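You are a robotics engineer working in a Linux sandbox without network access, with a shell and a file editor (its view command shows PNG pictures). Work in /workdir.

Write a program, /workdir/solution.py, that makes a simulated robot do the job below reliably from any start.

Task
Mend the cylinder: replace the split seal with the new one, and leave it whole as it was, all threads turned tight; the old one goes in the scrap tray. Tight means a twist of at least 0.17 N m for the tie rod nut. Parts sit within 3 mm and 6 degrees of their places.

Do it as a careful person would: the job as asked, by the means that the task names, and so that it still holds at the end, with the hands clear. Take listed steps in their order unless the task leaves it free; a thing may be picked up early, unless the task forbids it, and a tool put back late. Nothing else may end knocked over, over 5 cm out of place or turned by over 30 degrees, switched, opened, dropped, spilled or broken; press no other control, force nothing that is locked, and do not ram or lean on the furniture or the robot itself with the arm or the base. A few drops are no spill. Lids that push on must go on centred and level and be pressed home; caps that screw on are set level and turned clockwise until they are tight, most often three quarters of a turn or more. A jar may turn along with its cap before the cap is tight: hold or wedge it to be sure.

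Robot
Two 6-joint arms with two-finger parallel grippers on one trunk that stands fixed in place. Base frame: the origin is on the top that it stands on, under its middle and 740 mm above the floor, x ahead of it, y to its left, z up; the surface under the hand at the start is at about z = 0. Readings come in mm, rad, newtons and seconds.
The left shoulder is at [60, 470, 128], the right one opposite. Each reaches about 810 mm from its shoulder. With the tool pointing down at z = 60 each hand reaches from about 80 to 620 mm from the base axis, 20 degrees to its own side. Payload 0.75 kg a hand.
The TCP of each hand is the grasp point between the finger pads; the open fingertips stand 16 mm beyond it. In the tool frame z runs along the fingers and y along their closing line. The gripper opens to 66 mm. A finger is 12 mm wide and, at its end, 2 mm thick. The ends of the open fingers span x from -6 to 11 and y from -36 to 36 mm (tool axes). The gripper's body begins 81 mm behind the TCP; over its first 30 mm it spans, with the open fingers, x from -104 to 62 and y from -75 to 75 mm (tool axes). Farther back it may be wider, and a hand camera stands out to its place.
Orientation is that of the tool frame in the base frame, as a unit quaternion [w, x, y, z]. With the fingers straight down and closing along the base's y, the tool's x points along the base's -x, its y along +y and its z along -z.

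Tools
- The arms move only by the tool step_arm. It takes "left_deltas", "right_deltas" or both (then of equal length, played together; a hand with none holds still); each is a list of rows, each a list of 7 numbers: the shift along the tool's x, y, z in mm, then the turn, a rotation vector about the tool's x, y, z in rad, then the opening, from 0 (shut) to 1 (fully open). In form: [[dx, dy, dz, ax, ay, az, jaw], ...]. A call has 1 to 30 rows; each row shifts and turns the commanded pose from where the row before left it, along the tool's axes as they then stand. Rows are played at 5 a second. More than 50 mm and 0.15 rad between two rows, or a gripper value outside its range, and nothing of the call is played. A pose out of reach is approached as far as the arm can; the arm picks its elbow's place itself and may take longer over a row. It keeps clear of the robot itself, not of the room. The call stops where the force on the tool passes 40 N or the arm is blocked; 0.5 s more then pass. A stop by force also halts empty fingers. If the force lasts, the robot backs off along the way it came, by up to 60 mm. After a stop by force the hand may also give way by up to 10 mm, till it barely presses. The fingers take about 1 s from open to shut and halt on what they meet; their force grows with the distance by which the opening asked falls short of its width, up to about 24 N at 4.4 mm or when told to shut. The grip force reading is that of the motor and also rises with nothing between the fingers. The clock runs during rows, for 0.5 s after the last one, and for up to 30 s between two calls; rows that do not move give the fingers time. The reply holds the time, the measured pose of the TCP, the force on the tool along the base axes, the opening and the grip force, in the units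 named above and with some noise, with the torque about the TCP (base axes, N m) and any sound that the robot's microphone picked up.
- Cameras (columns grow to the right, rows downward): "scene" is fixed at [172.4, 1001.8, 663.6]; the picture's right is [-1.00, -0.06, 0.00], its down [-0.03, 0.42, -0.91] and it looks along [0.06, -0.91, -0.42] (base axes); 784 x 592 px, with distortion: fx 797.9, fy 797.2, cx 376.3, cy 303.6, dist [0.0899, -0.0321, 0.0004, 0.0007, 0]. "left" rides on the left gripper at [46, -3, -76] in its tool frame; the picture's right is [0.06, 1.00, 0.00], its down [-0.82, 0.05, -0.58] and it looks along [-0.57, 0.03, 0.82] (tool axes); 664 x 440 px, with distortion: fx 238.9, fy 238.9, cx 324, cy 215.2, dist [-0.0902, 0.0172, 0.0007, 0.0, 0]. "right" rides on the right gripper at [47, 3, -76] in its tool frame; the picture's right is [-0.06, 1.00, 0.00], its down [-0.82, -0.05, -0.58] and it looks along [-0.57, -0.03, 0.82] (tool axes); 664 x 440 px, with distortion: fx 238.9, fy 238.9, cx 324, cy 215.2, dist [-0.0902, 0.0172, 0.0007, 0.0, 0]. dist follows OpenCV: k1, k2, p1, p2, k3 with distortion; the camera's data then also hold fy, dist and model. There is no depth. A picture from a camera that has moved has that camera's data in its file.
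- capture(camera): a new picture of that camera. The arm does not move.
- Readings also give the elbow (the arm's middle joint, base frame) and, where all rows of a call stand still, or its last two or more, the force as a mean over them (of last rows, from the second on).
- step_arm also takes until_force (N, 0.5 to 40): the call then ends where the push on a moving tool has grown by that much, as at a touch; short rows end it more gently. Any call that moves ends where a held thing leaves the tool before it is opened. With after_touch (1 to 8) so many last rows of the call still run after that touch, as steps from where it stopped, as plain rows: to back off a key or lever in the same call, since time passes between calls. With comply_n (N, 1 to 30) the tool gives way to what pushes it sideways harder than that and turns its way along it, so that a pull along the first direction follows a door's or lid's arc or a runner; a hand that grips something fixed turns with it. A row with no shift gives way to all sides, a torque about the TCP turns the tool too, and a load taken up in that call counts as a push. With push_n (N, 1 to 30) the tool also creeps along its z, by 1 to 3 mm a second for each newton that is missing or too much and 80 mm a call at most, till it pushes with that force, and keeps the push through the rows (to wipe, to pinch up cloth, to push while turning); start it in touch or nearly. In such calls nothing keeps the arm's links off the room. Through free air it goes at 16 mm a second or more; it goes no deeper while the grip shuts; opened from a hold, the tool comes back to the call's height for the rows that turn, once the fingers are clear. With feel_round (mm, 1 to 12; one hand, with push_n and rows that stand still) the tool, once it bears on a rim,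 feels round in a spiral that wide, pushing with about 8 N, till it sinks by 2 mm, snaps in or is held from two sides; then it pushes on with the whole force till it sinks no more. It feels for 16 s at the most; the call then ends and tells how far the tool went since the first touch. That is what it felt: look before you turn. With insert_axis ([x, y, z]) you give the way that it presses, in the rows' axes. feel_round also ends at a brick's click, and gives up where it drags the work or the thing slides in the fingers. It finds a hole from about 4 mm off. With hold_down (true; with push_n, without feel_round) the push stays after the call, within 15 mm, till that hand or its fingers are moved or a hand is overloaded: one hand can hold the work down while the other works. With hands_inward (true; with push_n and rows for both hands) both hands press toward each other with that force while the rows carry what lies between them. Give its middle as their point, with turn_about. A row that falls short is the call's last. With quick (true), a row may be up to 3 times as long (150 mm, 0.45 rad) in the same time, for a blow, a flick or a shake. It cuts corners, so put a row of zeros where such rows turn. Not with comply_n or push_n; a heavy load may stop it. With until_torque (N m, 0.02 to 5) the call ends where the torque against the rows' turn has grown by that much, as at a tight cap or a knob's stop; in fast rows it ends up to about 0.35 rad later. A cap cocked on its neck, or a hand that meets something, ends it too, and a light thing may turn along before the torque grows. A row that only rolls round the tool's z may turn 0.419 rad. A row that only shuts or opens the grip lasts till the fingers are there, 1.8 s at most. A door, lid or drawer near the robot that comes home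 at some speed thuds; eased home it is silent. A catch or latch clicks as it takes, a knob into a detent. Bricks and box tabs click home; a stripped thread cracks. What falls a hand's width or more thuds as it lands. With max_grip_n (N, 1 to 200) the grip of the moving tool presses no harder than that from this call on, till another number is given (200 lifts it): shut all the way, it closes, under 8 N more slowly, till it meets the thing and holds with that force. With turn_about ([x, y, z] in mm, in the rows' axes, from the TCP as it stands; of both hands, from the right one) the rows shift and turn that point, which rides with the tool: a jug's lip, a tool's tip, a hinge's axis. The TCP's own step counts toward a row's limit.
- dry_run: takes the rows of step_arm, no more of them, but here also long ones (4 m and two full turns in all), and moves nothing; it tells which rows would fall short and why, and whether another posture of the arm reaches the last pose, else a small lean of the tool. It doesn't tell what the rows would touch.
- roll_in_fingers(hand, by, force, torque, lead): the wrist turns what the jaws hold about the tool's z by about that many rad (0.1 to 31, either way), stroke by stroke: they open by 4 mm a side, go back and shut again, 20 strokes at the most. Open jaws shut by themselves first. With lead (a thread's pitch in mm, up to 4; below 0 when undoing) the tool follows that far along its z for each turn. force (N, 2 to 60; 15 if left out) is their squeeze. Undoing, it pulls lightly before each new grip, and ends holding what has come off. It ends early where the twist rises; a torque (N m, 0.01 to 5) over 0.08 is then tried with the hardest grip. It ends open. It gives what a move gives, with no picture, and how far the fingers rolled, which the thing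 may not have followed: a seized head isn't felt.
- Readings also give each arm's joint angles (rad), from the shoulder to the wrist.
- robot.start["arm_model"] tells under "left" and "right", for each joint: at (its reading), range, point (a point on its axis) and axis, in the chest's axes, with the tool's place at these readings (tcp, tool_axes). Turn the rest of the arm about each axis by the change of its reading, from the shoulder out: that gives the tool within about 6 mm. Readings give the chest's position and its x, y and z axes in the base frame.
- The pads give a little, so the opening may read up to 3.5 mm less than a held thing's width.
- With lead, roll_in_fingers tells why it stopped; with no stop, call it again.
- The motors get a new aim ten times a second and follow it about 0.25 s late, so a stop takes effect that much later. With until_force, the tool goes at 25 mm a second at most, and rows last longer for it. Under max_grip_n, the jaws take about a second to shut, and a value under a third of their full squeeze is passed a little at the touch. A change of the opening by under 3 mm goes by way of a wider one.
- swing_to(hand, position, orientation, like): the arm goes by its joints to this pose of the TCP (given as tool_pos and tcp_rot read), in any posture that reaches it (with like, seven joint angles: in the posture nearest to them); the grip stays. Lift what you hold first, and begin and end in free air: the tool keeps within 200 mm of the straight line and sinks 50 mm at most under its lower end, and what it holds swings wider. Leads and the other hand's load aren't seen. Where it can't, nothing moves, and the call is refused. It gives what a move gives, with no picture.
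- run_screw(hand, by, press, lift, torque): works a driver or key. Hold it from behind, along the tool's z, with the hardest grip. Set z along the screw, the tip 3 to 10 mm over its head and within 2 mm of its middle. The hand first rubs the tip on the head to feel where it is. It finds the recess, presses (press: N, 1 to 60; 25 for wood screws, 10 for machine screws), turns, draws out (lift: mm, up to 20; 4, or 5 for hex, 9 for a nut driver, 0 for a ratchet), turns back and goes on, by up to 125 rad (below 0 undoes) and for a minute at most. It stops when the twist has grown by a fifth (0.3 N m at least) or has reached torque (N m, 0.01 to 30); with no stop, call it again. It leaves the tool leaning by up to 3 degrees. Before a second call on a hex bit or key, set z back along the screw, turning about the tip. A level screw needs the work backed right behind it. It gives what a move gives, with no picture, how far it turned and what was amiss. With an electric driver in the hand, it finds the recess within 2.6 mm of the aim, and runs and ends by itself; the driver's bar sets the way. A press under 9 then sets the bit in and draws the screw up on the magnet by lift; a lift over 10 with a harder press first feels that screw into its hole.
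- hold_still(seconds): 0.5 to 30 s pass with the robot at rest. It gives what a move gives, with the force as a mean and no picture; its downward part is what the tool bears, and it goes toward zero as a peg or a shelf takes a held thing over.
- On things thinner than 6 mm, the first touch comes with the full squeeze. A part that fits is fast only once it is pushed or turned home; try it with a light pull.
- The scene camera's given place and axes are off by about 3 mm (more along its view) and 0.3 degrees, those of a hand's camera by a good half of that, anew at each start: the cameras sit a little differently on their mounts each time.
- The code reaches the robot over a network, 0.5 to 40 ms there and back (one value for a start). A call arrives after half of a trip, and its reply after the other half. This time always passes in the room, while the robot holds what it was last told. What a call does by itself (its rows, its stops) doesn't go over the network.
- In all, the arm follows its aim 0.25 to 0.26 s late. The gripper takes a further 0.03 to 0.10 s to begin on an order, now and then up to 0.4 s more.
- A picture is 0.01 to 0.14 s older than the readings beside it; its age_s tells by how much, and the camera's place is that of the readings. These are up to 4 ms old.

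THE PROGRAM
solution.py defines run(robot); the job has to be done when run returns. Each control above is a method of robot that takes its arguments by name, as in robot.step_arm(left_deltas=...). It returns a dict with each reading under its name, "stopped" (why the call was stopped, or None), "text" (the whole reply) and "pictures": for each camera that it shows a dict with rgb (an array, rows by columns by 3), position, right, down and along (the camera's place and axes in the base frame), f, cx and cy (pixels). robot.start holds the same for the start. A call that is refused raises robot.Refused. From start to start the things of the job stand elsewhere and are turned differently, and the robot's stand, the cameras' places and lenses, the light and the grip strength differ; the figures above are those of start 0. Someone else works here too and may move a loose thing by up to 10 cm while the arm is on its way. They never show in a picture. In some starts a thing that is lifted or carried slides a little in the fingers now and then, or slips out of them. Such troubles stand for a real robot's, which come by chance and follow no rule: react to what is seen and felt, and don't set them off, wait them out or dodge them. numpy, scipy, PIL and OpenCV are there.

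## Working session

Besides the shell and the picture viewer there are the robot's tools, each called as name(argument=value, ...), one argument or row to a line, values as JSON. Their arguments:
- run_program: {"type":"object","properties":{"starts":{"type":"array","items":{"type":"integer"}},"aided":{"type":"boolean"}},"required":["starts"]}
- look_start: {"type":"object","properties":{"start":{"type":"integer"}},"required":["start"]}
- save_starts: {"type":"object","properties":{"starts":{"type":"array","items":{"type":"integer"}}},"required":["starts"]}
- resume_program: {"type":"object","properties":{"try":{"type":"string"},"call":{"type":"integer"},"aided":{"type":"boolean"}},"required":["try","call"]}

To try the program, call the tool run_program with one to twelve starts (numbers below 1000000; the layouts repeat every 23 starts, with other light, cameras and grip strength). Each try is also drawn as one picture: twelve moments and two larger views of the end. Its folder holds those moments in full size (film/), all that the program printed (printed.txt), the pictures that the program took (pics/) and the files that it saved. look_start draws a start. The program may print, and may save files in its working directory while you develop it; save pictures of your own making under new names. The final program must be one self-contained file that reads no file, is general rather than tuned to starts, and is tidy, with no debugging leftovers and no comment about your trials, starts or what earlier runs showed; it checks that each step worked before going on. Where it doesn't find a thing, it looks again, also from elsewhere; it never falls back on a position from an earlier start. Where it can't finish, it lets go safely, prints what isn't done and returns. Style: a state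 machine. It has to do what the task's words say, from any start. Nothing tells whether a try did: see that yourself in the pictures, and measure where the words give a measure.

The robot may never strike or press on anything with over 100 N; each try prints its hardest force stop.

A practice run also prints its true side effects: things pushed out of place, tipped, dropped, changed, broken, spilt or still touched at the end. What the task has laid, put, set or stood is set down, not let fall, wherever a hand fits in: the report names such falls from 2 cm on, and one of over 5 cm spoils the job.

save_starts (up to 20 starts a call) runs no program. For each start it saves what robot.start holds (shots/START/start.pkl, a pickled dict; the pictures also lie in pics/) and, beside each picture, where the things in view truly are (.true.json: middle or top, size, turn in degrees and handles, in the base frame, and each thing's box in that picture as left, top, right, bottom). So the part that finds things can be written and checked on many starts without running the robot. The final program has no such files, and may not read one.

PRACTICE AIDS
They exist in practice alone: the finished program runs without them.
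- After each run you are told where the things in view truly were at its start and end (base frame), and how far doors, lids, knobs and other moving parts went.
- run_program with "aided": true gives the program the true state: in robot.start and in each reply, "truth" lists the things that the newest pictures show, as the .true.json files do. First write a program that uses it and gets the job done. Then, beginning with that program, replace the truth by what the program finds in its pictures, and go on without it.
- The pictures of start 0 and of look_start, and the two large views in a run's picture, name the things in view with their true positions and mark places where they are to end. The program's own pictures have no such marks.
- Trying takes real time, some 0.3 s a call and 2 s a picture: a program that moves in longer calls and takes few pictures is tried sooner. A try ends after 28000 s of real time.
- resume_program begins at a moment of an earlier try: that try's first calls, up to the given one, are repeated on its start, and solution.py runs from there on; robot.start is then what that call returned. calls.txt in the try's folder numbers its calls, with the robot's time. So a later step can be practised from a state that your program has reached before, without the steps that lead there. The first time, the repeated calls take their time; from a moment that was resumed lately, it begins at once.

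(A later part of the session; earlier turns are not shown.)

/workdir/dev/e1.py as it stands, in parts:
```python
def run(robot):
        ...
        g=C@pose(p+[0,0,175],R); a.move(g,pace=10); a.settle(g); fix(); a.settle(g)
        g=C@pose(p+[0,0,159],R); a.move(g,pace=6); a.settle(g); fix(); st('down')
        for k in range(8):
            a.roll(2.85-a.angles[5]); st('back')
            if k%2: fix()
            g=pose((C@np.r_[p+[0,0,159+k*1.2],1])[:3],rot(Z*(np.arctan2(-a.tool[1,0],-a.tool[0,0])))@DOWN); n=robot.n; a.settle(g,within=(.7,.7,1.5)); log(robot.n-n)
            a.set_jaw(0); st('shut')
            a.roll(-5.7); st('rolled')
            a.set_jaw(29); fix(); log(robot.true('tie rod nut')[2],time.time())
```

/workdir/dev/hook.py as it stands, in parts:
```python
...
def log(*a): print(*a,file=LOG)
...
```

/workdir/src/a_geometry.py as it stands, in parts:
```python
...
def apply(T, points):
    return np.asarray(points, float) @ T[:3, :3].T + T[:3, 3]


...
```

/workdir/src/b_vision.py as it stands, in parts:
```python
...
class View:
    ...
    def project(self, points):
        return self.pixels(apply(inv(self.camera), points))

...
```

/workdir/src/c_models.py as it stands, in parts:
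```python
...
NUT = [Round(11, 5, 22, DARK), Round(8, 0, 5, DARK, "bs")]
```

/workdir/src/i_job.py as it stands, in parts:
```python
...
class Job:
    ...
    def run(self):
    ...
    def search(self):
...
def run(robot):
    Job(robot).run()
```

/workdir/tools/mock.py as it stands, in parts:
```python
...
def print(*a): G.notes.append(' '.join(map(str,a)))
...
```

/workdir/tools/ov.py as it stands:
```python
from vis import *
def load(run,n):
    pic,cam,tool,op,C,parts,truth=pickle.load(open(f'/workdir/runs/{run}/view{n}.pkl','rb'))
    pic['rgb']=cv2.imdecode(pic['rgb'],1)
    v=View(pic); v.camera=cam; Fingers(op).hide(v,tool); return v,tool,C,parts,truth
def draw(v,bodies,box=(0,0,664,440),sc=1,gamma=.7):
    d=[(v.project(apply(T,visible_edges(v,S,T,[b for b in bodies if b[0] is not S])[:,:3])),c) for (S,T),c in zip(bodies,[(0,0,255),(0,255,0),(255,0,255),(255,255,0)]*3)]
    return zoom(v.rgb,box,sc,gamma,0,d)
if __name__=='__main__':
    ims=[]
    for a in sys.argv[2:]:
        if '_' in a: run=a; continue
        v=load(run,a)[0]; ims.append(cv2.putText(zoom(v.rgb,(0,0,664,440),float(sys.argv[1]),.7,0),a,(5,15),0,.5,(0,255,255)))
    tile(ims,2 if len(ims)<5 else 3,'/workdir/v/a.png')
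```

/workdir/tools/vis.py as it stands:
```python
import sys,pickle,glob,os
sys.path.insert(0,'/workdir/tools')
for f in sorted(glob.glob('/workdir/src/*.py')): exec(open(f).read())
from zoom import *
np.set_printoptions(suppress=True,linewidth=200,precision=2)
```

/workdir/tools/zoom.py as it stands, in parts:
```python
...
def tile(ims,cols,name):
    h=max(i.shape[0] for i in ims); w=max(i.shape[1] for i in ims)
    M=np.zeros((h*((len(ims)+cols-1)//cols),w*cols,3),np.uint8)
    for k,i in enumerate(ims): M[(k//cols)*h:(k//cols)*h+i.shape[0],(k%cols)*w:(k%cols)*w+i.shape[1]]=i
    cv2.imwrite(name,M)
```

View /workdir/v/a.png

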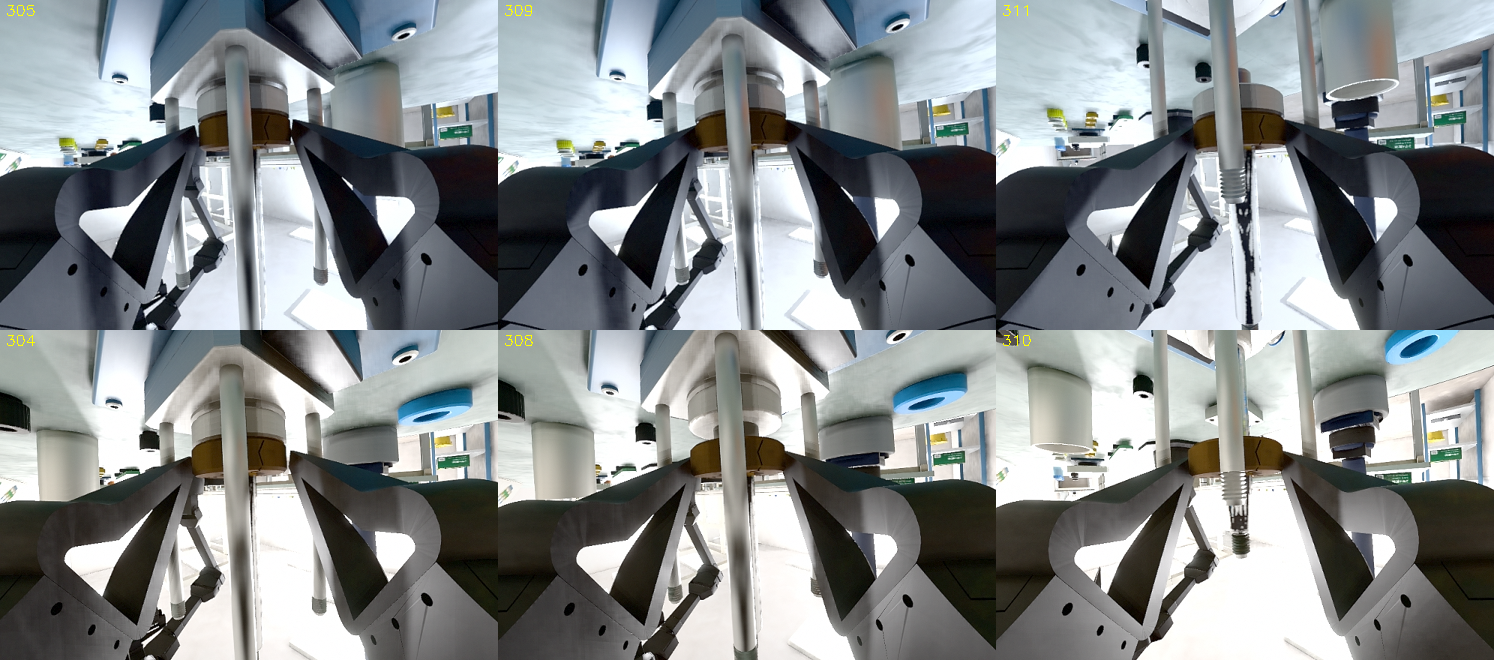

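```bash
cd /workdir; awk '/== FETCH nut 3/{f=1} f' runs/020_start6/log.txt | cut -c1-250 | sed -e 's/  */ /g' | sed -n 1,34p
```

```text
== FETCH nut 3 call 559 t 964.8 cpu 108
 travel r 560 561 [ 397.4 -383. 81.6] heading -14 q [0.23, 0.09, 1.98, 0.08, 1.08, 0.45] miss [-1.5 2.5 -3. ]
 sight 562 r 0.00/0 fix [0. 0. 0. 0. 0. 0.] at [ 395.9 -380.5 78.6]
 standing nut 3 True 0.88/48 [ 398.3 -382.6 0.4 115.5 0. ] [([401.0, -381.0], [0.0, 22.0], 132.0, 0)] None
 sight 564 r 0.00/0 fix [0. 0. 0. 0. 0. 0.] at [ 398.5 -381.7 45.4]
 standing nut 3 True 0.97/61 [ 398. -382.3 0.8 115.5 0. ] [([401.0, -381.0], [0.0, 22.0], 132.0, 0)] None
 settle True 0 [ 0.5 0.6 -1.5 0.1 0.1 -0.4]
 move 565 z 27.8 miss [-0.5 -0. -0.4 -0.2 0.2 0.2] F [2.7 0.3 5.7]
 settle True 0 [-0.5 -0. -0.4 -0.2 0.2 0.2]
 take 567 20.7 32.9 [-0.6 0. 9.6]
== LIFT nut 3 call 567 t 977.2 cpu 110
 sight 569 r 1.00/33 0.00/0 fix [0. 0. 0. 0. 0. 0.] at [ 397.6 -383.2 64.9] load [ 398.2 -383.4 38.1 115.3 0.3] slid [-0.2 0. 0.2 0. -0.1 -0. ] [([401.0, -382.0], [38.0, 60.0], 132.0, 0)]
== FIT nut 3 call 569 t 979.0 cpu 110
 travel r 569 570 [214.9 -72.6 196.8] heading 68 q [1.19, 0.23, 1.39, 0.05, 1.53, -0.01] miss [-1.3 0.7 -6. ]
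 sight 571 r 1.00/32 0.83/367 fix [-0.1 -0.3 0.1 0.1 -0.1 -0. ] at [213.4 -72.2 190.9] load [ 213.9 -72.3 163.2 -162.4 1.1] slid [ 0.5 -0. 0.8 0. -0.1 0. ] [([214.0, -71.0], [162.0, 185.0], -147.0, 3)]
 sight 573 r 1.00/32 0.82/359 fix [-0. -0.3 -0.1 -0. -0. -0. ] at [216.2 -72.8 172.7] load [ 216.3 -72.7 145. -162.1 0.4] slid [-0. -0. 0.1 0. 0. 0. ] [([217.0, -72.0], [143.0, 167.0], -147.0, 3)]
 settle True 2 [ 0.2 0. -2.3 0.1 0.2 -0.3]
 move 576 z 161.7 miss [-0.4 -0.1 7. 0.5 -0.1 0. ] F [ 1.9 4.6 18.6]
 sight 578 r 1.00/33 0.79/351 fix [ 0.1 0. 0. 0. -0.1 0. ] at [215.4 -71.1 171.6] load [ 215.2 -72.1 144.4 -162.3 1.1] slid [ 0.8 -0.1 -0.4 0.1 0.3 0. ] [([216.0, -71.0], [141.0, 167.0], -148.0, 7)]
 settle True 1 [ 0.1 0.2 -0.9 -0.8 -0.2 0.1]
 move 580 z 161.3 miss [-0.1 0.2 8. 0.9 -0.4 0.2] F [ 4.2 12.8 8.7]
 sight 582 r 0.94/33 0.80/353 fix [ 0. -0.1 0.1 -0. 0. 0. ] at [216. -71.3 176.6] load [ 215.5 -72.4 149.3 -162.5 0.2] slid [ 0.9 -0. 0.1 0.2 0.2 -0. ] [([216.0, -71.0], [145.0, 171.0], -148.0, 8)]
 settle False 6 [ 0.3 0.5 0.1 0.2 0.3 -0. ]
 move 589 z 161.3 miss [-0.4 2.3 8.6 0.9 -0.3 0.2] F [ 1.9 5.2 20.1]
 sight 591 r 0.94/33 0.78/347 fix [-0.2 -0.1 -0.1 0. 0. 0. ] at [216.3 -68.8 172.7] load [ 215. -71.8 145.2 -162.3 0.7] slid [1.9 0.1 0.2 0. 0.3 0. ] [([216.0, -70.0], [138.0, 169.0], -149.0, 18)]
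 settle True 5 [ 0.3 -0.5 -0.7 -0.2 -0. -0. ]
 move 597 z 161.5 miss [ 0.2 1.9 8. 0.9 -0.3 0.1] F [ 2.5 7.5 18.9]
 sight 599 r 0.88/34 0.78/354 fix [-0. 0. 0. 0.1 -0.1 0. ] at [215.8 -69.2 176.2] load [ 214.5 -72.6 149.1 -162.3 0.4] slid [ 0.6 -0.1 -0.4 0. 0.2 -0. ] [([215.0, -71.0], [142.0, 174.0], -150.0, 22)]
 settle True 3 [ 0. 0.1 1.6 0. -0.1 -0. ]
 move 603 z 161.1 miss [ 1.4 1.6 8.1 1.2 -0.3 -0.1] F [ 3.5 7.2 20.8]
 sight 605 r 0.88/34 0.77/340 fix [-0. -0. 0. -0. -0. 0.] at [217. -67.6 170.5] load [ 215.5 -71.1 143.8 -162.3 0.4] slid [ 0.1 0.1 -0.5 0. 0.1 0. ] [([216.0, -69.0], [136.0, 168.0], -150.0, 21)]
 settle True 2 [ 0.2 -0.5 0.6 -0.5 0.3 0. ]
 move 608 z 160.7 miss [-0.1 1.6 8.5 1.1 -0.6 0.3] F [ 3.5 9. 19.6]
 PRINT fit: the nut 3 does not go down past 11 mm over its seat
```

```bash
cd /workdir; awk '/== FETCH nut 2/{f=1} f' runs/020_start11/log.txt | cut -c1-250 | sed -e 's/  */ /g' | sed -n 1,30p
```

```text
== FETCH nut 2 call 495 t 844.9 cpu 102
 travel l 495 497 [243.5 409.7 300. ] heading -90 q [0.3, -0.51, 1.82, 0.02, 1.85, -1.28] miss [-1. 0.7 -0.3]
 travel r 498 499 [ 414.1 -189.6 81.6] heading 94 q [0.66, 0.38, 1.54, 0.03, 1.2, -0.96] miss [ 1.2 0.1 -1.1]
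 sight 500 r 0.25/8 fix [0. 0. 0. 0. 0. 0.] at [ 415.3 -189.5 80.5]
 standing nut 2 True 0.96/49 [ 414.7 -188.8 0.8 -140.7 0. ] [([415.0, -188.0], [0.0, 22.0], -121.0, 0)] None
 sight 502 r 0.00/16 fix [0. 0. 0. 0. 0. 0.] at [ 414.9 -189. 45.2]
 standing nut 2 True 1.00/61 [ 414.4 -188.7 0.6 -140.7 0. ] [([415.0, -188.0], [0.0, 22.0], -121.0, 0)] None
 settle True 0 [ 0.4 -0.4 -1.4 -0.4 0.1 0. ]
 move 503 z 27.6 miss [-0.7 -0.4 -1.9 0.3 0.1 0. ] F [1.7 1. 4.6]
 settle True 1 [ 0.4 0.5 -0. 0.2 0.2 -0. ]
 take 506 21.1 29.3 [ 1.2 0. 10.2]
== LIFT nut 2 call 506 t 865.0 cpu 104
 sight 508 r 1.00/35 0.15/13 fix [0. 0. 0. 0. 0. 0.] at [ 414.5 -187.8 63.4] load [ 414.5 -188.9 36.1 -140.9 0.3] slid [-0. -0.1 0.1 0. -0. -0. ] [([415.0, -188.0], [35.0, 57.0], -122.0, 0)]
== FIT nut 2 call 508 t 866.8 cpu 105
 travel r 508 509 [215.4 -27. 197.3] heading 69 q [1.23, 0.37, 1.15, 0.03, 1.59, 0.04] miss [ 0.2 -0.3 1. ]
 sight 510 r 1.00/35 0.84/364 fix [-0.5 -0.5 -0.3 0.2 -0.2 -0. ] at [215.1 -27.9 198. ] load [ 215.3 -28.8 170.5 -165.5 1.1] slid [-0.1 -0. 0.2 0. -0.1 -0. ] [([216.0, -28.0], [170.0, 193.0], -146.0, 1)]
 sight 512 r 1.00/35 0.79/372 fix [-0.2 -0.2 -0.1 0.1 -0.1 0. ] at [214.7 -27.9 174.9] load [ 214.5 -29. 147.4 -165.6 0.5] slid [ 0. -0. 0. 0. 0. 0.] [([215.0, -28.0], [147.0, 169.0], -146.0, 1)]
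 settle False 6 [ 0.4 0.9 -0.6 -0.5 -0.1 0.1]
 ! 519 ['stopped in row 4 (right hand): the force on the tool passed its limit at 40 N (the readings are from after the stop); the commanded pose is now the me']
 move 519 z 161.5 miss [-0.3 -0.2 7.3 -0.8 0.1 0.2] F [1.9 5.5 2.6]
 PRINT fit: stopped in row 4 (right hand): the force on the tool passed its limit at 40 N (the readings are from after the stop); the commanded pose is now the measured one
 FAILED -> RECOVER
== RECOVER nut 2 call 519 t 881.5 cpu 106
== LIFT nut 2 call 520 t 882.2 cpu 106
 move 521 z 193.5 miss [-0. 1.1 -2. -0.5 0. 0.1] F [-1.5 -2.4 -6.9]
 sight 522 r 0.82/34 0.83/364 fix [-0.1 -0.1 -0.1 0.1 -0. -0. ] at [215.2 -26. 191.4] load [ 214.6 -27.8 164.8 -165.4 0.7] slid [ 0.7 0.1 -0.9 0.1 0.3 0. ] [([216.0, -26.0], [162.0, 187.0], -147.0, 6)]
== FIT nut 2 call 522 t 884.0 cpu 106
 travel r 522 523 [215.7 -26.6 196.7] heading 69 q [1.22, 0.39, 1.14, 0.06, 1.59, 0.03] miss [ 1.2 1.9 -0.2]
 sight 524 r 1.00/33 0.81/369 fix [-0. -0.2 -0.1 -0. 0. 0. ] at [216.8 -24.9 196.4] load [ 216. -26.2 169.9 -165.8 0.4] slid [ 0.1 -0. -0.1 0. 0. 0. ] [([217.0, -25.0], [167.0, 192.0], -147.0, 5)]
 sight 526 r 0.97/33 0.79/377 fix [-0.3 0. -0.1 0.1 -0. 0. ] at [214.8 -27. 176.5] load [ 214. -28.7 150.2 -165.7 0.1] slid [ 0.2 -0. -0.3 -0. 0.1 0. ] [([215.0, -27.0], [147.0, 172.0], -147.0, 5)]
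```

```bash
cd /workdir; awk '/== FETCH nut 3/{f=1} f' runs/020_start10/log.txt | cut -c1-230 | sed -e 's/  */ /g' | sed -n 1,42p
```

```text
== FETCH nut 3 call 640 t 1065.8 cpu 123
 travel r 640 641 [ 249.2 -404.3 300. ] heading 90 q [0.34, -0.51, 1.82, -0.02, 1.82, -1.26] miss [-0.4 -2.3 -3.2]
 travel l 642 643 [313.6 138.3 81.8] heading -30 q [0.94, 0.3, 1.67, -0.02, 1.16, 0.37] miss [-0.9 -2.8 -1.1]
 sight 644 l 0.84/210 fix [-0. 0.1 0.1 0. 0.3 0.1] at [312.7 135.7 80.8]
 standing nut 3 True 0.94/49 [ 313. 137.6 0.3 -146.6 0. ] [([314.0, 136.0], [0.0, 22.0], -123.0, 0)] None
 sight 646 l 0.94/83 fix [-0.1 0.1 0.3 -0.1 -0. -0. ] at [312.7 140.3 41.6]
 standing nut 3 True 0.98/63 [ 312.9 138.2 0.6 -146.6 0. ] [([314.0, 136.0], [0.0, 22.0], -123.0, 0)] None
 settle True 2 [-0.3 -0.2 -1.2 -0.2 -0.7 -0.2]
 move 649 z 27.6 miss [ 0.1 1.9 -1. -0. 0.2 -0.2] F [-1.4 0.3 3.8]
 settle True 1 [-0.2 0.2 -1.1 -0.3 -0.1 0.3]
 take 652 22.1 33.3 [0. 0. 8.8]
== LIFT nut 3 call 652 t 1085.1 cpu 125
 sight 654 l fix [0. 0. 0. 0. 0. 0.] at [312. 138.9 63.6] load [ 311.9 138.9 37.7 -147.1 0.3] slid [0. 0. 0. 0. 0. 0.] [([331.0, 164.0], [-3.0, 25.0], 143.0, 90)]
 PRINT lift: the nut 3 has left the fingers
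 FAILED -> RECOVER
== RECOVER nut 3 call 654 t 1086.9 cpu 125
 ! 655 ['stopped in row 1 (left hand): the held thing left the tool; the commanded pose is now the measured one']
 move 659 z 205.0 miss [-2.3 0.1 -4.7 0.2 0.3 -0.6] F [ 0.6 -0.6 -6.7]
== SEARCH nut 3 call 659 t 1094.7 cpu 125
 travel l 659 660 [275.4 186.6 270. ] heading -52 q [0.94, -0.01, 1.46, -0.02, 1.69, -0.02] miss [-2.6 3.1 -3.3]
 sight 661 l 0.93/109 fix [ 0. 0.3 -0.1 0.3 -0. -0. ] at [272.8 189.9 266.6]
 standing nut 3 True 0.76/21 [330.4 166.1 -0.1 180. 0. ] [([331.0, 164.0], [-3.0, 25.0], 143.0, 90)] None
== FETCH nut 3 call 661 t 1096.5 cpu 126
 travel l 662 663 [330.4 166.1 80.9] heading -30 q [0.85, 0.25, 1.74, -0.01, 1.13, 0.28] miss [-0.1 0.1 1.7]
 sight 664 l 0.81/149 fix [-0.1 0.3 0.5 -0.1 0.2 -0. ] at [330.2 166.5 83.1]
 standing nut 3 False 0.53/49 0.53/49 [330.4 166.1 -0.1 180. 0. ] [([331.0, 164.0], [-3.0, 25.0], 143.0, 90)] None
== SEARCH nut 3 call 664 t 1101.5 cpu 128
 travel l 664 665 [290.1 210.6 270. ] heading -48 q [0.87, -0.03, 1.48, -0.02, 1.67, -0.03] miss [ 1.7 -1.4 -0.4]
 sight 666 l 0.86/154 fix [ 0.1 0.1 0. 0.2 -0.1 0. ] at [291.9 209.3 269.6]
 standing nut 3 True 0.81/21 [328.7 167.3 -0.1 180. 0. ] [([331.0, 164.0], [-3.0, 25.0], 143.0, 90)] None
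== FETCH nut 3 call 666 t 1104.4 cpu 129
 travel l 667 668 [328.7 167.3 80.9] heading -30 q [0.85, 0.26, 1.75, -0.02, 1.13, 0.29] miss [ 1.3 1.5 -0.3]
 sight 669 l 0.82/137 fix [ 0.1 0.4 0.5 -0.1 0.1 0. ] at [330. 169.2 81. ]
 standing nut 3 False 0.51/49 0.53/49 [328.7 167.3 -0.1 180. 0. ] [([331.0, 164.0], [-3.0, 25.0], 143.0, 90)] None
== SEARCH nut 3 call 669 t 1109.2 cpu 130
 travel l 669 670 [288.5 211.9 270. ] heading -48 q [0.88, -0.05, 1.5, -0.02, 1.67, -0.01] miss [-4.4 -1.9 -0.1]
 sight 671 l 0.86/132 fix [ 0.1 0.1 0. 0.1 -0. 0. ] at [284.2 210. 269.9]
 standing nut 3 True 0.00/0 0.71/21 [328.2 167.5 -0.2 180. 0. ] [([331.0, 164.0], [-3.0, 25.0], 143.0, 90)] None
== FETCH nut 3 call 671 t 1111.8 cpu 131
 travel l 672 673 [328.2 167.5 80.8] heading -30 q [0.86, 0.25, 1.75, -0.02, 1.12, 0.28] miss [1.8 0.4 0.5]
 sight 674 l 0.72/141 fix [ 0.4 0.3 0.4 -0.1 0. 0.1] at [330.4 168.2 81.7]
 standing nut 3 False 0.51/49 0.51/49 [328.2 167.5 -0.2 180. 0. ] [([331.0, 164.0], [-3.0, 25.0], 143.0, 90)] None
```

```bash
cd /workdir; awk '/== FETCH new seal/{f=1} f' runs/020_start7/log.txt | cut -c1-230 | sed -e 's/  */ /g' | sed -n 1,36p; grep -E "standing (barrel|head|nut)" runs/020_start7/log.txt | cut -c1-150
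```

```text
== FETCH new seal call 320 t 592.5 cpu 84
 travel r 321 323 [131.3 -46.8 71.6] heading 60 q [1.58, 0.11, 2.37, -1.95, 0.54, 2.48] miss [-0.5 0.6 0.4]
 sight 324 r 0.82/228 fix [-0.7 -1.6 -0.5 0.4 -0.1 -0. ] at [130.2 -47.8 71.5]
 standing new seal True 0.88/189 [132.4 -41.5 1. -0. 0. ] [([135.0, -40.0], [0.0, 14.0], 106.0, 0)] None
 sight 326 r 0.78/68 fix [ 0. -0.1 -0.2 0.1 0. -0. ] at [127.5 -48.3 35.7]
 standing new seal True 0.78/209 [132.9 -40.2 -0.3 0. 0. ] [([135.0, -40.0], [0.0, 14.0], 106.0, 0)] None
 settle True 2 [-0. 0.6 0.2 0. 0.3 -0.3]
 move 329 z 16.9 miss [ 1.4 0.9 -0.5 -0.1 0. 0.1] F [-1. 3.5 4.9]
 settle False 6 [-0.6 -0.2 -0.4 0.2 -0.2 -0.5]
 take 337 47.3 33.3 [ 3.1 -0. 11.1]
== LIFT new seal call 337 t 622.4 cpu 86
 sight 339 r 0.80/172 0.63/200 fix [ 0.1 -0.1 -0.2 0.1 -0.1 -0.1] at [126.3 -45.1 53.7] load [129.8 -38.8 36.4 0.2 0.7] slid [-0.1 0.2 -0. 0. 0.1 -0.1] [([131.0, -39.0], [36.0, 51.0], 107.0, 1)]
== FIT new seal call 339 t 624.4 cpu 86
 PRINT fit: the right hand has no free way to [239. -92. 209.]
 FAILED -> RECOVER
== RECOVER new seal call 339 t 624.4 cpu 87
== LIFT new seal call 340 t 626.6 cpu 87
 sight 342 r 0.81/172 0.63/203 fix [ 0. 0.1 -0.1 0. -0.1 -0. ] at [126.2 -44.4 55.7] load [129.8 -38.1 38.4 0. 0.7] slid [-0. -0.1 0. 0. -0. -0.1] [([131.0, -38.0], [38.0, 53.0], 107.0, 1)]
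== FIT new seal call 342 t 627.5 cpu 88
 PRINT fit: the right hand has no free way to [239. -92. 209.]
 FAILED -> RECOVER
== RECOVER new seal call 342 t 627.5 cpu 89
== LIFT new seal call 343 t 629.7 cpu 89
 sight 345 r 0.84/172 0.61/203 fix [-0. -0. -0.1 -0. -0.1 -0. ] at [125.3 -43. 57.2] load [128.8 -36.5 39.9 0. 0.3] slid [ 0. 0. -0.1 -0. 0. 0.1] [([130.0, -37.0], [40.0, 54.0], 107.0, 1)]
== FIT new seal call 345 t 630.7 cpu 89
 PRINT fit: the right hand has no free way to [239. -92. 209.]
 FAILED -> RECOVER
== RECOVER new seal call 345 t 630.7 cpu 90
== LIFT new seal call 346 t 632.9 cpu 90
 sight 348 r 0.85/172 0.65/204 fix [-0.1 -0. -0.1 0. -0. -0.1] at [124.9 -42.9 57.4] load [128.5 -36.6 40.1 0.3 0.6] slid [ 0. -0. -0.1 -0. 0.1 0. ] [([130.0, -37.0], [40.0, 55.0], 108.0, 0)]
== FIT new seal call 348 t 633.9 cpu 91
 PRINT fit: the right hand has no free way to [239. -92. 209.]
 FAILED -> RECOVER
== RECOVER new seal call 348 t 633.9 cpu 92
== LIFT new seal call 349 t 636.1 cpu 92
 sight 351 r 0.84/172 0.65/204 fix [-0. 0.1 0.1 0. -0.1 0. ] at [124.8 -42.9 57.6] load [128.4 -36.6 40.4 0.2 0.5] slid [ 0. -0. 0. -0. 0. 0.1] [([130.0, -37.0], [41.0, 55.0], 108.0, 0)]
  standing nut 1 True 0.92/51 [ 315.1 -379.9    1.5  178.2    0. ] [([316.0, -380.0], [0.0, 22.0], -167.0, 0)] None
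  standing nut 2 True 1.00/52 [ 390.7 -411.1    0.8  137.9    0. ] [([391.0, -411.0], [0.0, 22.0], 155.0, 0)] None
  standing nut 3 True 0.96/55 [  60.  -216.2    1.6 -146.     0. ] [([60.0, -217.0], [0.0, 22.0], -126.0, 0)] None
  standing nut 4 True 1.00/54 [ 330.1 -456.7    0.9  137.4    0. ] [([331.0, -457.0], [0.0, 22.0], 148.0, 0)] None
  standing head True 0.91/354 [ 421.7 -547.2   -1.4  -74.4    0. ] [([421.0, -541.0], [0.0, 39.0], -164.0, 0)] 2
  standing barrel True 0.99/225 [ 286.5 -562.4    0.4 -111.4    0. ] [([287.0, -562.0], [0.0, 80.0], 159.0, 0)] None
```

```bash
cd /workdir; grep -n -B7 -A22 "left the tool" runs/020_start10/log.txt | cut -c1-230 | sed -e 's/  */ /g' | sed -n 1,32p; grep -E "standing nut 3" runs/020_start10/log.txt | sed -e 's/.*\[(\[/[/' | uniq | tr '\n' ' ' | cut -c1-1500; sed -n 650,656p runs/020_start10/replies.txt | cut -c1-150
```

```text
269- sight 449 l 0.71/156 fix [-0.2 0.1 -0.1 0. 0.1 -0.1] at [101.4 152.4 64.5]
270- standing head True 0.88/376 [102.7 154.2 -0.1 -14.1 0. ] [([98.0, 155.0], [0.0, 39.0], -104.0, 0)] 2
271- settle True 3 [ 0.4 0.7 -2.5 0. 0.1 0. ]
272- move 453 z 42.5 miss [-0.2 -1.7 0.4 -0.4 0.1 0.2] F [ 1.6 -1.6 7.2]
273- settle True 3 [ 0.1 -0.6 -1.2 -0.1 -0. 0.1]
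274- take 458 29.5 32.7 [4. 0. 8.9]
275-== LIFT head call 458 t 788.0 cpu 105
276: ! 459 ['stopped in row 7 (left hand): the held thing left the tool; the commanded pose is now the measured one']
277: PRINT lift: stopped in row 7 (left hand): the held thing left the tool; the commanded pose is now the measured one
278- FAILED -> RECOVER
279-== RECOVER head call 459 t 790.1 cpu 105
280- move 464 z 205.0 miss [-1.6 -0.4 -2.3 0.2 -0. -0.2] F [ 0.2 -1.3 -7.9]
281-== SEARCH head call 464 t 797.7 cpu 105
282- travel l 464 465 [ 93.6 212. 270. ] heading -82 q [1.46, -0.32, 1.78, -0.02, 1.67, -0.03] miss [0.2 1.3 0.6]
283- sight 466 l 0.75/219 fix [ 0.3 0.3 -0.1 0.1 -0. 0.1] at [ 94.1 213.6 270.5]
284- standing head True 0.75/189 [102.3 151.7 0.7 -14.3 0. ] [([98.0, 153.0], [0.0, 39.0], -105.0, 0)] 2
285-== FETCH head call 466 t 799.4 cpu 111
286- travel l 467 468 [102.4 150.7 100.2] heading -81 q [1.47, -0.16, 2.23, -0.04, 0.82, 0.01] miss [-2.8 1.4 -2.9]
287- sight 469 l 0.73/133 fix [-0.2 0.1 -0.1 0.1 0.2 -0.1] at [ 99.3 152.3 97.3]
288- standing head True 0.87/331 [102.2 151.9 -0.2 -14.4 0. ] [([98.0, 153.0], [0.0, 39.0], -105.0, 0)] 2
289- sight 471 l 0.75/183 fix [-0.1 0.1 -0.1 0. 0.1 -0. ] at [103.7 150.7 64. ]
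290- standing head True 0.88/381 [102.2 152. -0.1 -14.4 0. ] [([98.0, 153.0], [0.0, 39.0], -105.0, 0)] 2
291- settle True 1 [ 0.6 -0.2 -1.9 0.2 -0. -0.1]
292- move 473 z 42.5 miss [-0.1 -0.9 -0.2 0.2 -0. 0.1] F [ 1.7 -0.6 6.7]
293- settle False 6 [ 0.5 0.4 -0.5 -0.4 -0. 0.1]
294- take 481 29.5 33.1 [ 3.6 -0. 9.7]
295-== LIFT head call 481 t 823.1 cpu 112
296- sight 483 l 0.85/371 0.67/46 fix [-0. 0. -0. 0. 0. -0.] at [102.4 150. 79.2] load [102. 151.3 36.8 -14.5 0.7] slid [ 0.3 -0. 0. 0.2 0.4 -0. ] [([97.0, 152.0], [37.0, 76.0], -105.0, 0)]
297-== FIT head call 483 t 825.1 cpu 113
298- travel l 483 484 [243.3 -0.9 234.4] heading -67 q [1.21, 0.35, 1.13, -0.03, 1.4, 0.0] miss [ 1.7 1.8 -4.6]
299- sight 485 l 0.73/368 0.75/187 fix [ 0.2 -0.1 -0.1 -0.1 -0. 0.1] at [245.1 0.7 229.7] load [244.4 1.8 187. 0.9 1. ] slid [-0. -0. 0.4 -0.3 0.3 -0.3] [([239.0, 2.0], [187.0, 227.0], -90.0, 1)]
--
[314.0, 136.0], [0.0, 22.0], -123.0, 0)] None [331.0, 164.0], [-3.0, 25.0], 143.0, 90)] None [245.0, 155.0], [-3.0, 25.0], 178.0, 90)] None 
650 1083.3 step_arm {'left_deltas': 3} left [312.7, 134.3, 23.6] [-1.1, 2.2, 4.4] [0.26, 0.3, 0.03] 36.2 0.1
651 1084.0 step_arm {'left_deltas': 1} left [312.9, 134.0, 23.6] [1.6, -2.0, 0.1] [0.11, 0.14, 0.0] 36.2 0.0
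652 1085.1 step_arm {'left_deltas': 1} left [312.9, 134.1, 23.6] [1.8, -2.0, 0.2] [0.05, 0.12, 0.01] 22.1 33.3
653 1086.9 step_arm {'left_deltas': 6} left [311.9, 134.6, 60.6] [-0.6, -1.0, -6.6] [-0.24, -0.24, -0.03] 0.0 23.7
654 1086.9 capture {'camera': 'left'} right
655 1087.7 step_arm {'left_deltas': 1} left [312.1, 134.8, 60.8] [-3.2, 3.9, -1.5] [-0.28, -0.14, 0.03] 0.0 23.6
656 1088.4 step_arm {'left_deltas': 1} left [312.1, 134.8, 60.8] [-2.0, 3.7, -1.5] [-0.27, -0.13, 0.0] 0.0 23.8
```

```bash
cd /workdir; python3 - <<'E'
import re,glob
for s in [2,3,4,5,6,7,8,9,10,11,23,47]:
    out=[];st=''
    for l in open(f'runs/020_start{s}/log.txt'):
        if l.startswith('=='): st=' '.join(l.split(' call')[0].split()[1:])
        m=re.search(r'sight (\d+).*load \[(.*?)\] slid \[(.*?)\] (\[.*\])',l)
        if m:
            sl=[float(x) for x in m[3].split()]; t=eval(m[4]); ld=[float(x) for x in m[2].split()]
            if t and st.split()[0] in('LIFT','FIT','PARK') and (abs(t[0][3]-ld[4])>2.5 or abs(ld[2]-t[0][1][0])>3.5 or max(map(abs,sl[:3]))>2.2) and s not in (6,) : out.append(f"{st}@{m[1]} tilt {ld[4]:.0f}/{t[0][3]} dz {ld[2]-t[0][1][0]:.0f} slid {max(map(abs,sl[:3])):.0f}")
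    print(s,out[:9])
E
```

```text
2 ['LIFT split seal@310 tilt 3/0 dz 1 slid 1', 'LIFT split seal@314 tilt 0/4 dz 3 slid 0']
3 ['LIFT nut 3@175 tilt 0/0 dz -0 slid 3']
4 ['LIFT split seal@309 tilt 3/1 dz 2 slid 6']
5 ['FIT nut 2@519 tilt 0/8 dz 2 slid 3']
6 []
7 []
8 ['FIT new seal@335 tilt 3/3 dz 2 slid 5']
9 ['FIT new seal@355 tilt 4/1 dz -1 slid 2', 'FIT new seal@364 tilt 1/1 dz 1 slid 3']
10 ['LIFT split seal@320 tilt 6/0 dz 2 slid 2', 'LIFT split seal@322 tilt 11/6 dz 1 slid 6', 'LIFT split seal@324 tilt 0/5 dz 1 slid 1', 'LIFT nut 3@654 tilt 0/90 dz 41 slid 0', 'LIFT nut 3@1118 tilt 0/90 dz 6 slid 0']
11 ['LIFT split seal@308 tilt 5/0 dz 3 slid 3', 'LIFT split seal@310 tilt 1/5 dz 6 slid 0', 'LIFT split seal@312 tilt 8/5 dz 6 slid 6', 'LIFT nut 2@522 tilt 1/6 dz 3 slid 1', 'FIT nut 2@524 tilt 0/5 dz 3 slid 0', 'FIT nut 2@526 tilt 0/5 dz 3 slid 0', 'FIT nut 2@532 tilt 1/8 dz 4 slid 0', 'FIT nut 2@541 tilt 0/16 dz 6 slid 1', 'FIT nut 2@544 tilt 1/17 dz 6 slid 0']
23 []
47 ['PARK nut 1@68 tilt 0/3 dz 3 slid 2']
```

```bash
cd /workdir; cat > tools/nutzoom.py <<'E'
from ov import *
ims=[]
for a in sys.argv[1:]:
    if '_' in a: run=a; continue
    v,tool,C,parts,truth=load(run,a)
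    T=[p for n,w,p in parts if w=='HELD'][0]
    c=v.project(apply(T,np.array([[0,0,10.]])))[0]; x,y=int(c[0]),int(c[1])
    t=sorted([t for t in truth if 'tie rod nut' in t['name']],key=lambda t:np.linalg.norm(np.array(t['centre'])-T[:3,3]))[0]
    ims.append(cv2.putText(draw(v,[(NUT,T)],(x-55,y-55,x+55,y+55),4,.45),f"{run[4:]} {a} tilt {t['tilt']}",(5,15),0,.5,(0,255,255)))
tile(ims,3,'/workdir/v/a.png')
E
cd tools; python3 nutzoom.py 020_start6 569 573 578 591 020_start5 519 020_start11 524; sed -n 1,200p ../src/b_vision.py | sed -n 95,321p | head -0
```

```text
(no output)
```

View /workdir/v/a.png

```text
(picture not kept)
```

```bash
cd /workdir; cat src/b_vision.py
```

```text
# --------------------------------------------------------------------------------------
# Pictures, and solids whose outlines are fitted to them
# --------------------------------------------------------------------------------------

DARK, BLUE, YELLOW, ANY = range(4)      # how a solid differs from what lies beyond its edge


class View:
    """A picture with its lens, the camera's reported pose and its colour gradients."""

    def __init__(self, picture):
        self.rgb = np.asarray(picture["rgb"])
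        self.height, self.width = self.rgb.shape[:2]
        self.focal = np.array([picture["f"], picture.get("fy", picture["f"])], float)
        self.centre = np.array([picture["cx"], picture["cy"]], float)
        self.dist = np.asarray(picture.get("dist", np.zeros(5)), float)
        axes = np.column_stack([picture["right"], picture["down"], picture["along"]])
        self.reported = pose(picture["position"], nearest_rotation(axes))
        self.camera = self.reported
        self.hidden = np.zeros((self.height, self.width), np.uint8)
        smooth = cv2.GaussianBlur(self.rgb.astype(np.float32), (0, 0), 0.7)
        red, green, blue = cv2.split(smooth)
        self.grey = (red + green + blue) / 3
        level = cv2.GaussianBlur(self.grey, (0, 0), 4) + 25
        layers = cv2.merge([self.grey, blue - red, green - (red + blue) / 2])
        self.slopes = [cv2.Sobel(layers, cv2.CV_32F, *d, scale=1 / 8) / level[..., None]
                       for d in ((1, 0), (0, 1))]

    def pixels(self, points):
        """Pixels of points given in the camera's frame."""
        flat = points[..., :2] / np.maximum(points[..., 2:], 1e-3)
        x, y = flat[..., 0], flat[..., 1]
        k1, k2, p1, p2, k3 = self.dist
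        rr = np.minimum(x * x + y * y, 9)
        radial = 1 + rr * (k1 + rr * (k2 + rr * k3))
        bent = np.stack([x * radial + 2 * p1 * x * y + p2 * (rr + 2 * x * x),
                         y * radial + p1 * (rr + 2 * y * y) + 2 * p2 * x * y], -1)
        return bent * self.focal + self.centre

    def project(self, points):
        return self.pixels(apply(inv(self.camera), points))

    def rays(self, pixels):
        matrix = np.array([[self.focal[0], 0, self.centre[0]], [0, self.focal[1], self.centre[1]], [0, 0, 1]])
        flat = cv2.undistortPointsIter(np.asarray(pixels, float).reshape(-1, 1, 2), matrix, self.dist,
                                       None, None, (cv2.TERM_CRITERIA_COUNT, 20, 0)).reshape(-1, 2)
        return unit(np.c_[flat, np.ones(len(flat))]) @ self.camera[:3, :3].T

    def on_level(self, pixels, z):
        """Where the rays through these pixels meet the level plane at height z."""
        rays, eye = self.rays(pixels), self.camera[:3, 3]
        return eye + rays * ((z - eye[2]) / np.minimum(rays[:, 2], -1e-3))[:, None]

    def shows(self, pixels, border=3):
        u, v = np.round(pixels).astype(int).T
        inside = (u >= border) & (v >= border) & (u < self.width - border) & (v < self.height - border)
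        return inside & (self.hidden[v.clip(0, self.height - 1), u.clip(0, self.width - 1)] == 0)

    def edge_strength(self, pixels, normals, kinds):
        """How well the picture at pixels[i, j] shows an edge of kinds[i] that faces along normals[i]."""
        grid = np.ascontiguousarray(pixels, np.float32)
        du, dv = (cv2.remap(s, grid, None, cv2.INTER_LINEAR) for s in self.slopes)
        across = du * normals[:, 0, None, None] + dv * normals[:, 1, None, None]
        along = dv * normals[:, 0, None, None] - du * normals[:, 1, None, None]
        kinds = kinds[:, None]

        def by_kind(slope):
            return np.select([kinds == DARK, kinds == BLUE, kinds == YELLOW],
                             [slope[..., 0], -slope[..., 1], slope[..., 1]], np.linalg.norm(slope, axis=-1))
        return np.maximum(by_kind(across) - 0.7 * abs(by_kind(along)), 0)


def edge_points(points, tangents, outward, kind):
    """Rows of: point, tangent, a direction that leads off the solid, kind."""
    points = np.asarray(points, float).reshape(-1, 3)
    rows = np.empty((len(points), 10))
    rows[:, :3], rows[:, 3:6], rows[:, 6:9], rows[:, 9] = points, tangents, outward, kind
    return rows


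def line_points(a, b, spacing, outward, kind):
    a, b = np.asarray(a, float), np.asarray(b, float)
    count = max(1, int(np.linalg.norm(b - a) / spacing))
    return edge_points(a + np.outer((np.arange(count) + 0.5) / count, b - a), unit(b - a), outward, kind)


def slab(eye, ways, normal, offset, enter, leave):
    """Narrows the stretches (enter, leave) of the rays eye + t ways to the side normal . x <= offset."""
    rate = ways @ normal
    t = (offset - eye @ normal) / np.where(abs(rate) < 1e-9, 1e-9, rate)
    return np.where(rate < 0, np.maximum(enter, t), enter), np.where(rate >= 0, np.minimum(leave, t), leave)


class Round:
    """An upright cylinder, perhaps bored. edges: t(op rim), b(ottom rim), s(ides), c(reases), h(ole)."""

    def __init__(self, radius, low, high, kind=ANY, edges="tbs", at=(0, 0), bore=0):
        self.radius, self.low, self.high, self.kind, self.edges = radius, low, high, kind, edges
        self.at, self.bore = np.array([*at, 0.0]), bore

    def outline(self, eye, spacing):
        eye = eye - self.at
        rows = [np.empty((0, 10))]
        count = int(np.clip(2 * np.pi * self.radius / spacing, 12, 90))
        angles = np.arange(count) * 2 * np.pi / count
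        radial = np.c_[np.cos(angles), np.sin(angles), np.zeros(count)]
        around = np.cross(Z, radial)
        facing = radial @ eye > self.radius
        for letter, z, up in (("t", self.high, 1), ("b", self.low, -1)):
            if letter in self.edges:
                cap_seen = up * (eye[2] - z) > 0
                ring = edge_points(radial * self.radius + z * Z, around, radial + up * Z, self.kind)
                rows.append(ring[facing != cap_seen])
                if "c" in self.edges and cap_seen:
                    ring[:, 9] = ANY
                    rows.append(ring[facing])
        if "h" in self.edges and eye[2] > self.high:
            rows.append(edge_points(radial * self.bore + self.high * Z, around, -radial, ANY))
        reach = np.hypot(*eye[:2])
        if "s" in self.edges and reach > self.radius:
            for sign in (-1, 1):
                side = rot(Z * sign * np.arccos(self.radius / reach)) @ np.array([*eye[:2] / reach, 0])
                foot = side * self.radius
                rows.append(line_points(foot + self.low * Z, foot + self.high * Z, spacing, side, self.kind))
        rows = np.vstack(rows)
        rows[:, :3] += self.at
        return rows

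    def crossing(self, eye, ways):
        eye = eye - self.at
        a, b = np.maximum((ways[:, :2] ** 2).sum(1), 1e-12), ways[:, :2] @ eye[:2]

        def within(radius):
            root = np.sqrt(np.maximum(b * b - a * (eye[:2] @ eye[:2] - radius ** 2), 0))
            return (-b - root) / a, (-b + root) / a
        enter, leave = within(self.radius)
        enter, leave = slab(eye, ways, Z, self.high, enter, leave)
        enter, leave = slab(eye, ways, -Z, -self.low, enter, leave)
        if self.bore:
            first, last = within(self.bore)
            enter = np.where((first <= enter) & (enter < last), last, enter)
        return enter, leave


class Prism:
    """An upright prism over a convex polygon (anticlockwise). edges as for Round."""

    def __init__(self, corners, low, high, kind=ANY, edges="tbs"):
        self.corners = np.c_[np.asarray(corners, float), np.zeros(len(corners))]
        self.low, self.high, self.kind, self.edges = low, high, kind, edges
        self.normals = unit(np.cross(np.roll(self.corners, -1, 0) - self.corners, Z))

    def outline(self, eye, spacing):
        rows = [np.empty((0, 10))]
        facing = ((eye - self.corners) * self.normals).sum(1) > 0
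        for i, (a, b) in enumerate(zip(self.corners, np.roll(self.corners, -1, 0))):
            for letter, z, up in (("t", self.high, 1), ("b", self.low, -1)):
                cap_seen = up * (eye[2] - z) > 0
                crease = facing[i] and cap_seen
                if letter in self.edges and (facing[i] != cap_seen or crease and "c" in self.edges):
                    rows.append(line_points(a + z * Z, b + z * Z, spacing, self.normals[i] + up * Z,
                                            ANY if crease else self.kind))
            if "s" in self.edges and facing[i] != facing[i - 1]:
                rows.append(line_points(a + self.low * Z, a + self.high * Z, spacing,
                                        self.normals[i] + self.normals[i - 1], self.kind))
        return np.vstack(rows)

    def crossing(self, eye, ways):
        span = slab(eye, ways, Z, self.high, np.full(len(ways), -1e9), np.full(len(ways), 1e9))
        span = slab(eye, ways, -Z, -self.low, *span)
        for corner, normal in zip(self.corners, self.normals):
            span = slab(eye, ways, normal, corner @ normal, *span)
        return span


class Placed:
    """A solid that stands at a pose within a larger body."""

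    def __init__(self, solid, T):
        self.solid, self.T, self.back = solid, T, inv(T)

    def outline(self, eye, spacing):
        rows, R = self.solid.outline(apply(self.back, eye), spacing), self.T[:3, :3]
        return np.c_[apply(self.T, rows[:, :3]), rows[:, 3:6] @ R.T, rows[:, 6:9] @ R.T, rows[:, 9]]

    def crossing(self, eye, ways):
        return self.solid.crossing(apply(self.back, eye), ways @ self.T[:3, :3])


def placed(solids, T):
    return [Placed(solid, T) for solid in solids]


def covered(eye, points, bodies):
    """Which points lie behind one of the bodies, each a pair of solids and pose."""
    hidden = np.zeros(len(points), bool)
    lengths = np.linalg.norm(points - eye, axis=1)
    for solids, T in bodies:
        local_eye, ways = apply(inv(T), eye), unit(points - eye) @ T[:3, :3]
        for solid in solids:
            enter, leave = solid.crossing(local_eye, ways)
            hidden |= np.minimum(leave, lengths) - np.maximum(enter, 0) > 0.6
    return hidden


def visible_edges(view, solids, T, others):
    """The edge points of a body that the view shows, as rows in the frame of its pose T."""
    eye = view.camera[:3, 3]
    local_eye = apply(inv(T), eye)
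    spacing = np.linalg.norm(local_eye) * 3.0 / view.focal[0]
    rows = np.vstack([solid.outline(local_eye, spacing) for solid in solids])
    points = apply(T, rows[:, :3])
    in_camera = apply(inv(view.camera), points)
    keep = (in_camera[:, 2] > 15) & view.shows(view.pixels(in_camera))
    rows, points = rows[keep], points[keep]
    return rows[~covered(eye, points, [(solids, T), *others])]


def edge_pixels(view, rows, T):
    """Pixels of edge points, and the edges' outward normals in the picture."""
    to_camera = inv(view.camera) @ T
    here, ahead, outside = (view.pixels(apply(to_camera, rows[:, :3] + offset))
                            for offset in (0, 0.2 * rows[:, 3:6], 0.2 * rows[:, 6:9]))
    normals = unit(ahead - here)[:, ::-1] * [1, -1]
    return here, normals * np.where(((outside - here) * normals).sum(1) < 0, -1, 1)[:, None]


def saturate(strength):
    return strength / (strength + 0.05)


def best_shift(view, rows, T, reach):
    """The shift in the picture that lays the edges best on the picture's, and its score."""
    rows = rows[::max(1, len(rows) // 250)]
    here, normals = edge_pixels(view, rows, T)
    steps = np.arange(-reach, reach + 0.1, 1.5)
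    shifts = np.stack(np.meshgrid(steps, steps), -1).reshape(-1, 2)
    scores = saturate(view.edge_strength(here[:, None] + shifts, normals, rows[:, 9])).mean(0)
    scores *= 1 - 0.15 * (shifts ** 2).sum(1) / reach ** 2
    return shifts[scores.argmax()], scores.max()


def match_edges(view, rows, T, reach):
    """For each edge point: its pixel, its normal, the distance to the picture's edge and a weight."""
    here, normals = edge_pixels(view, rows, T)
    offsets = np.arange(-reach - 0.5, reach + 0.6, 0.5)
    line = here[:, None] + normals[:, None] * offsets[:, None]
    sideways = normals[:, None, ::-1] * [1, -1]
    profile = sum(view.edge_strength(line + k * sideways, normals, rows[:, 9]) for k in (-1, 0, 1)) / 3
    middle = profile[:, 1:-1]
    peaks = (middle >= profile[:, :-2]) & (middle > profile[:, 2:])
    merit = peaks * np.sqrt(middle) * np.exp(-0.8 * (offsets[1:-1] / reach) ** 2)
    index, best = np.arange(len(rows)), merit.argmax(1) + 1
    before, peak, after = (profile[index, best + k] for k in (-1, 0, 1))
    distance = offsets[best] + 0.25 * ((before - after) / np.minimum(before - 2 * peak + after, -1e-9)).clip(-1, 1)
    return here, normals, distance, (merit.max(1) > 0) * saturate(peak) ** 2


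def pixel_jacobian(view, rows, T, here):
    """How the points' pixels move with a nudge of T."""
    to_camera = inv(view.camera)
    sizes = np.array([0.1] * 3 + [0.001] * 3)
    return np.stack([(view.pixels(apply(to_camera @ nudged(T, step), rows[:, :3])) - here) / size
                     for step, size in zip(np.diag(sizes), sizes)], -1)


class Fit:
    """The pose of a body as its outline in one or more views tells it.

    guess and spread (three lengths and three angles, or their covariance) say what is known before;
    the search reaches as many pixels from the guess. support is the share of the outline that the pictures confirm."""

    def __init__(self, views, solids, guess, spread, others=(), search=0, start=None):
        self.views, self.solids, self.others = views, solids, others
        spread = np.asarray(spread, float)
        self.guess, self.prior = guess, np.linalg.inv(spread if spread.ndim == 2 else np.diag(spread ** 2))
        self.pose = guess if start is None else start
        self.support, self.count, self.information = 0.0, 0, self.prior
        if search:
            self.shift(search)
        for reach in (5, 4, 3, 2, 2):
            self.refine(reach)

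    def advance(self, J, residuals, weights):
        information = (J.T * weights) @ J + self.prior
        pull = J.T @ (weights * residuals) + self.prior @ difference(self.guess, self.pose)
        return np.linalg.solve(information, pull), information

    def shift(self, reach):
        view = self.views[-1]
        rows = visible_edges(view, self.solids, self.pose, self.others)
        if len(rows) >= 8:
            shift, _ = best_shift(view, rows, self.pose, reach)
            J = pixel_jacobian(view, rows, self.pose, edge_pixels(view, rows, self.pose)[0]).reshape(-1, 6)
            step, _ = self.advance(J, np.tile(shift, len(rows)), np.full(len(J), 4 / len(rows)))
            self.pose = nudged(self.pose, step)

    def refine(self, reach):
        parts = []
        for view in self.views:
            rows = visible_edges(view, self.solids, self.pose, self.others)
            if len(rows):
                here, normals, distance, weight = match_edges(view, rows, self.pose, reach)
                J = (pixel_jacobian(view, rows, self.pose, here) * normals[..., None]).sum(1)
                parts.append(np.c_[J, distance, weight])
        if not parts:
            self.support, self.count = 0.0, 0
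            return
        parts = np.vstack(parts)
        J, distance, weight = parts[:, :6], parts[:, 6], parts[:, 7]
        step = np.zeros(6)
        for scale in np.linspace(0.5, 0.25, 5) * reach:
            trust = weight / (1 + ((distance - J @ step) / scale) ** 2) ** 1.5
            step, self.information = self.advance(J, distance, trust)
        self.pose = nudged(self.pose, step)
        self.count = len(parts)
        self.support = float(np.mean((abs(distance - J @ step) < 1.0) & (weight > 0.06)))

    @property
    def doubt(self):
        return np.sqrt(np.diag(np.linalg.inv(self.information)))
```

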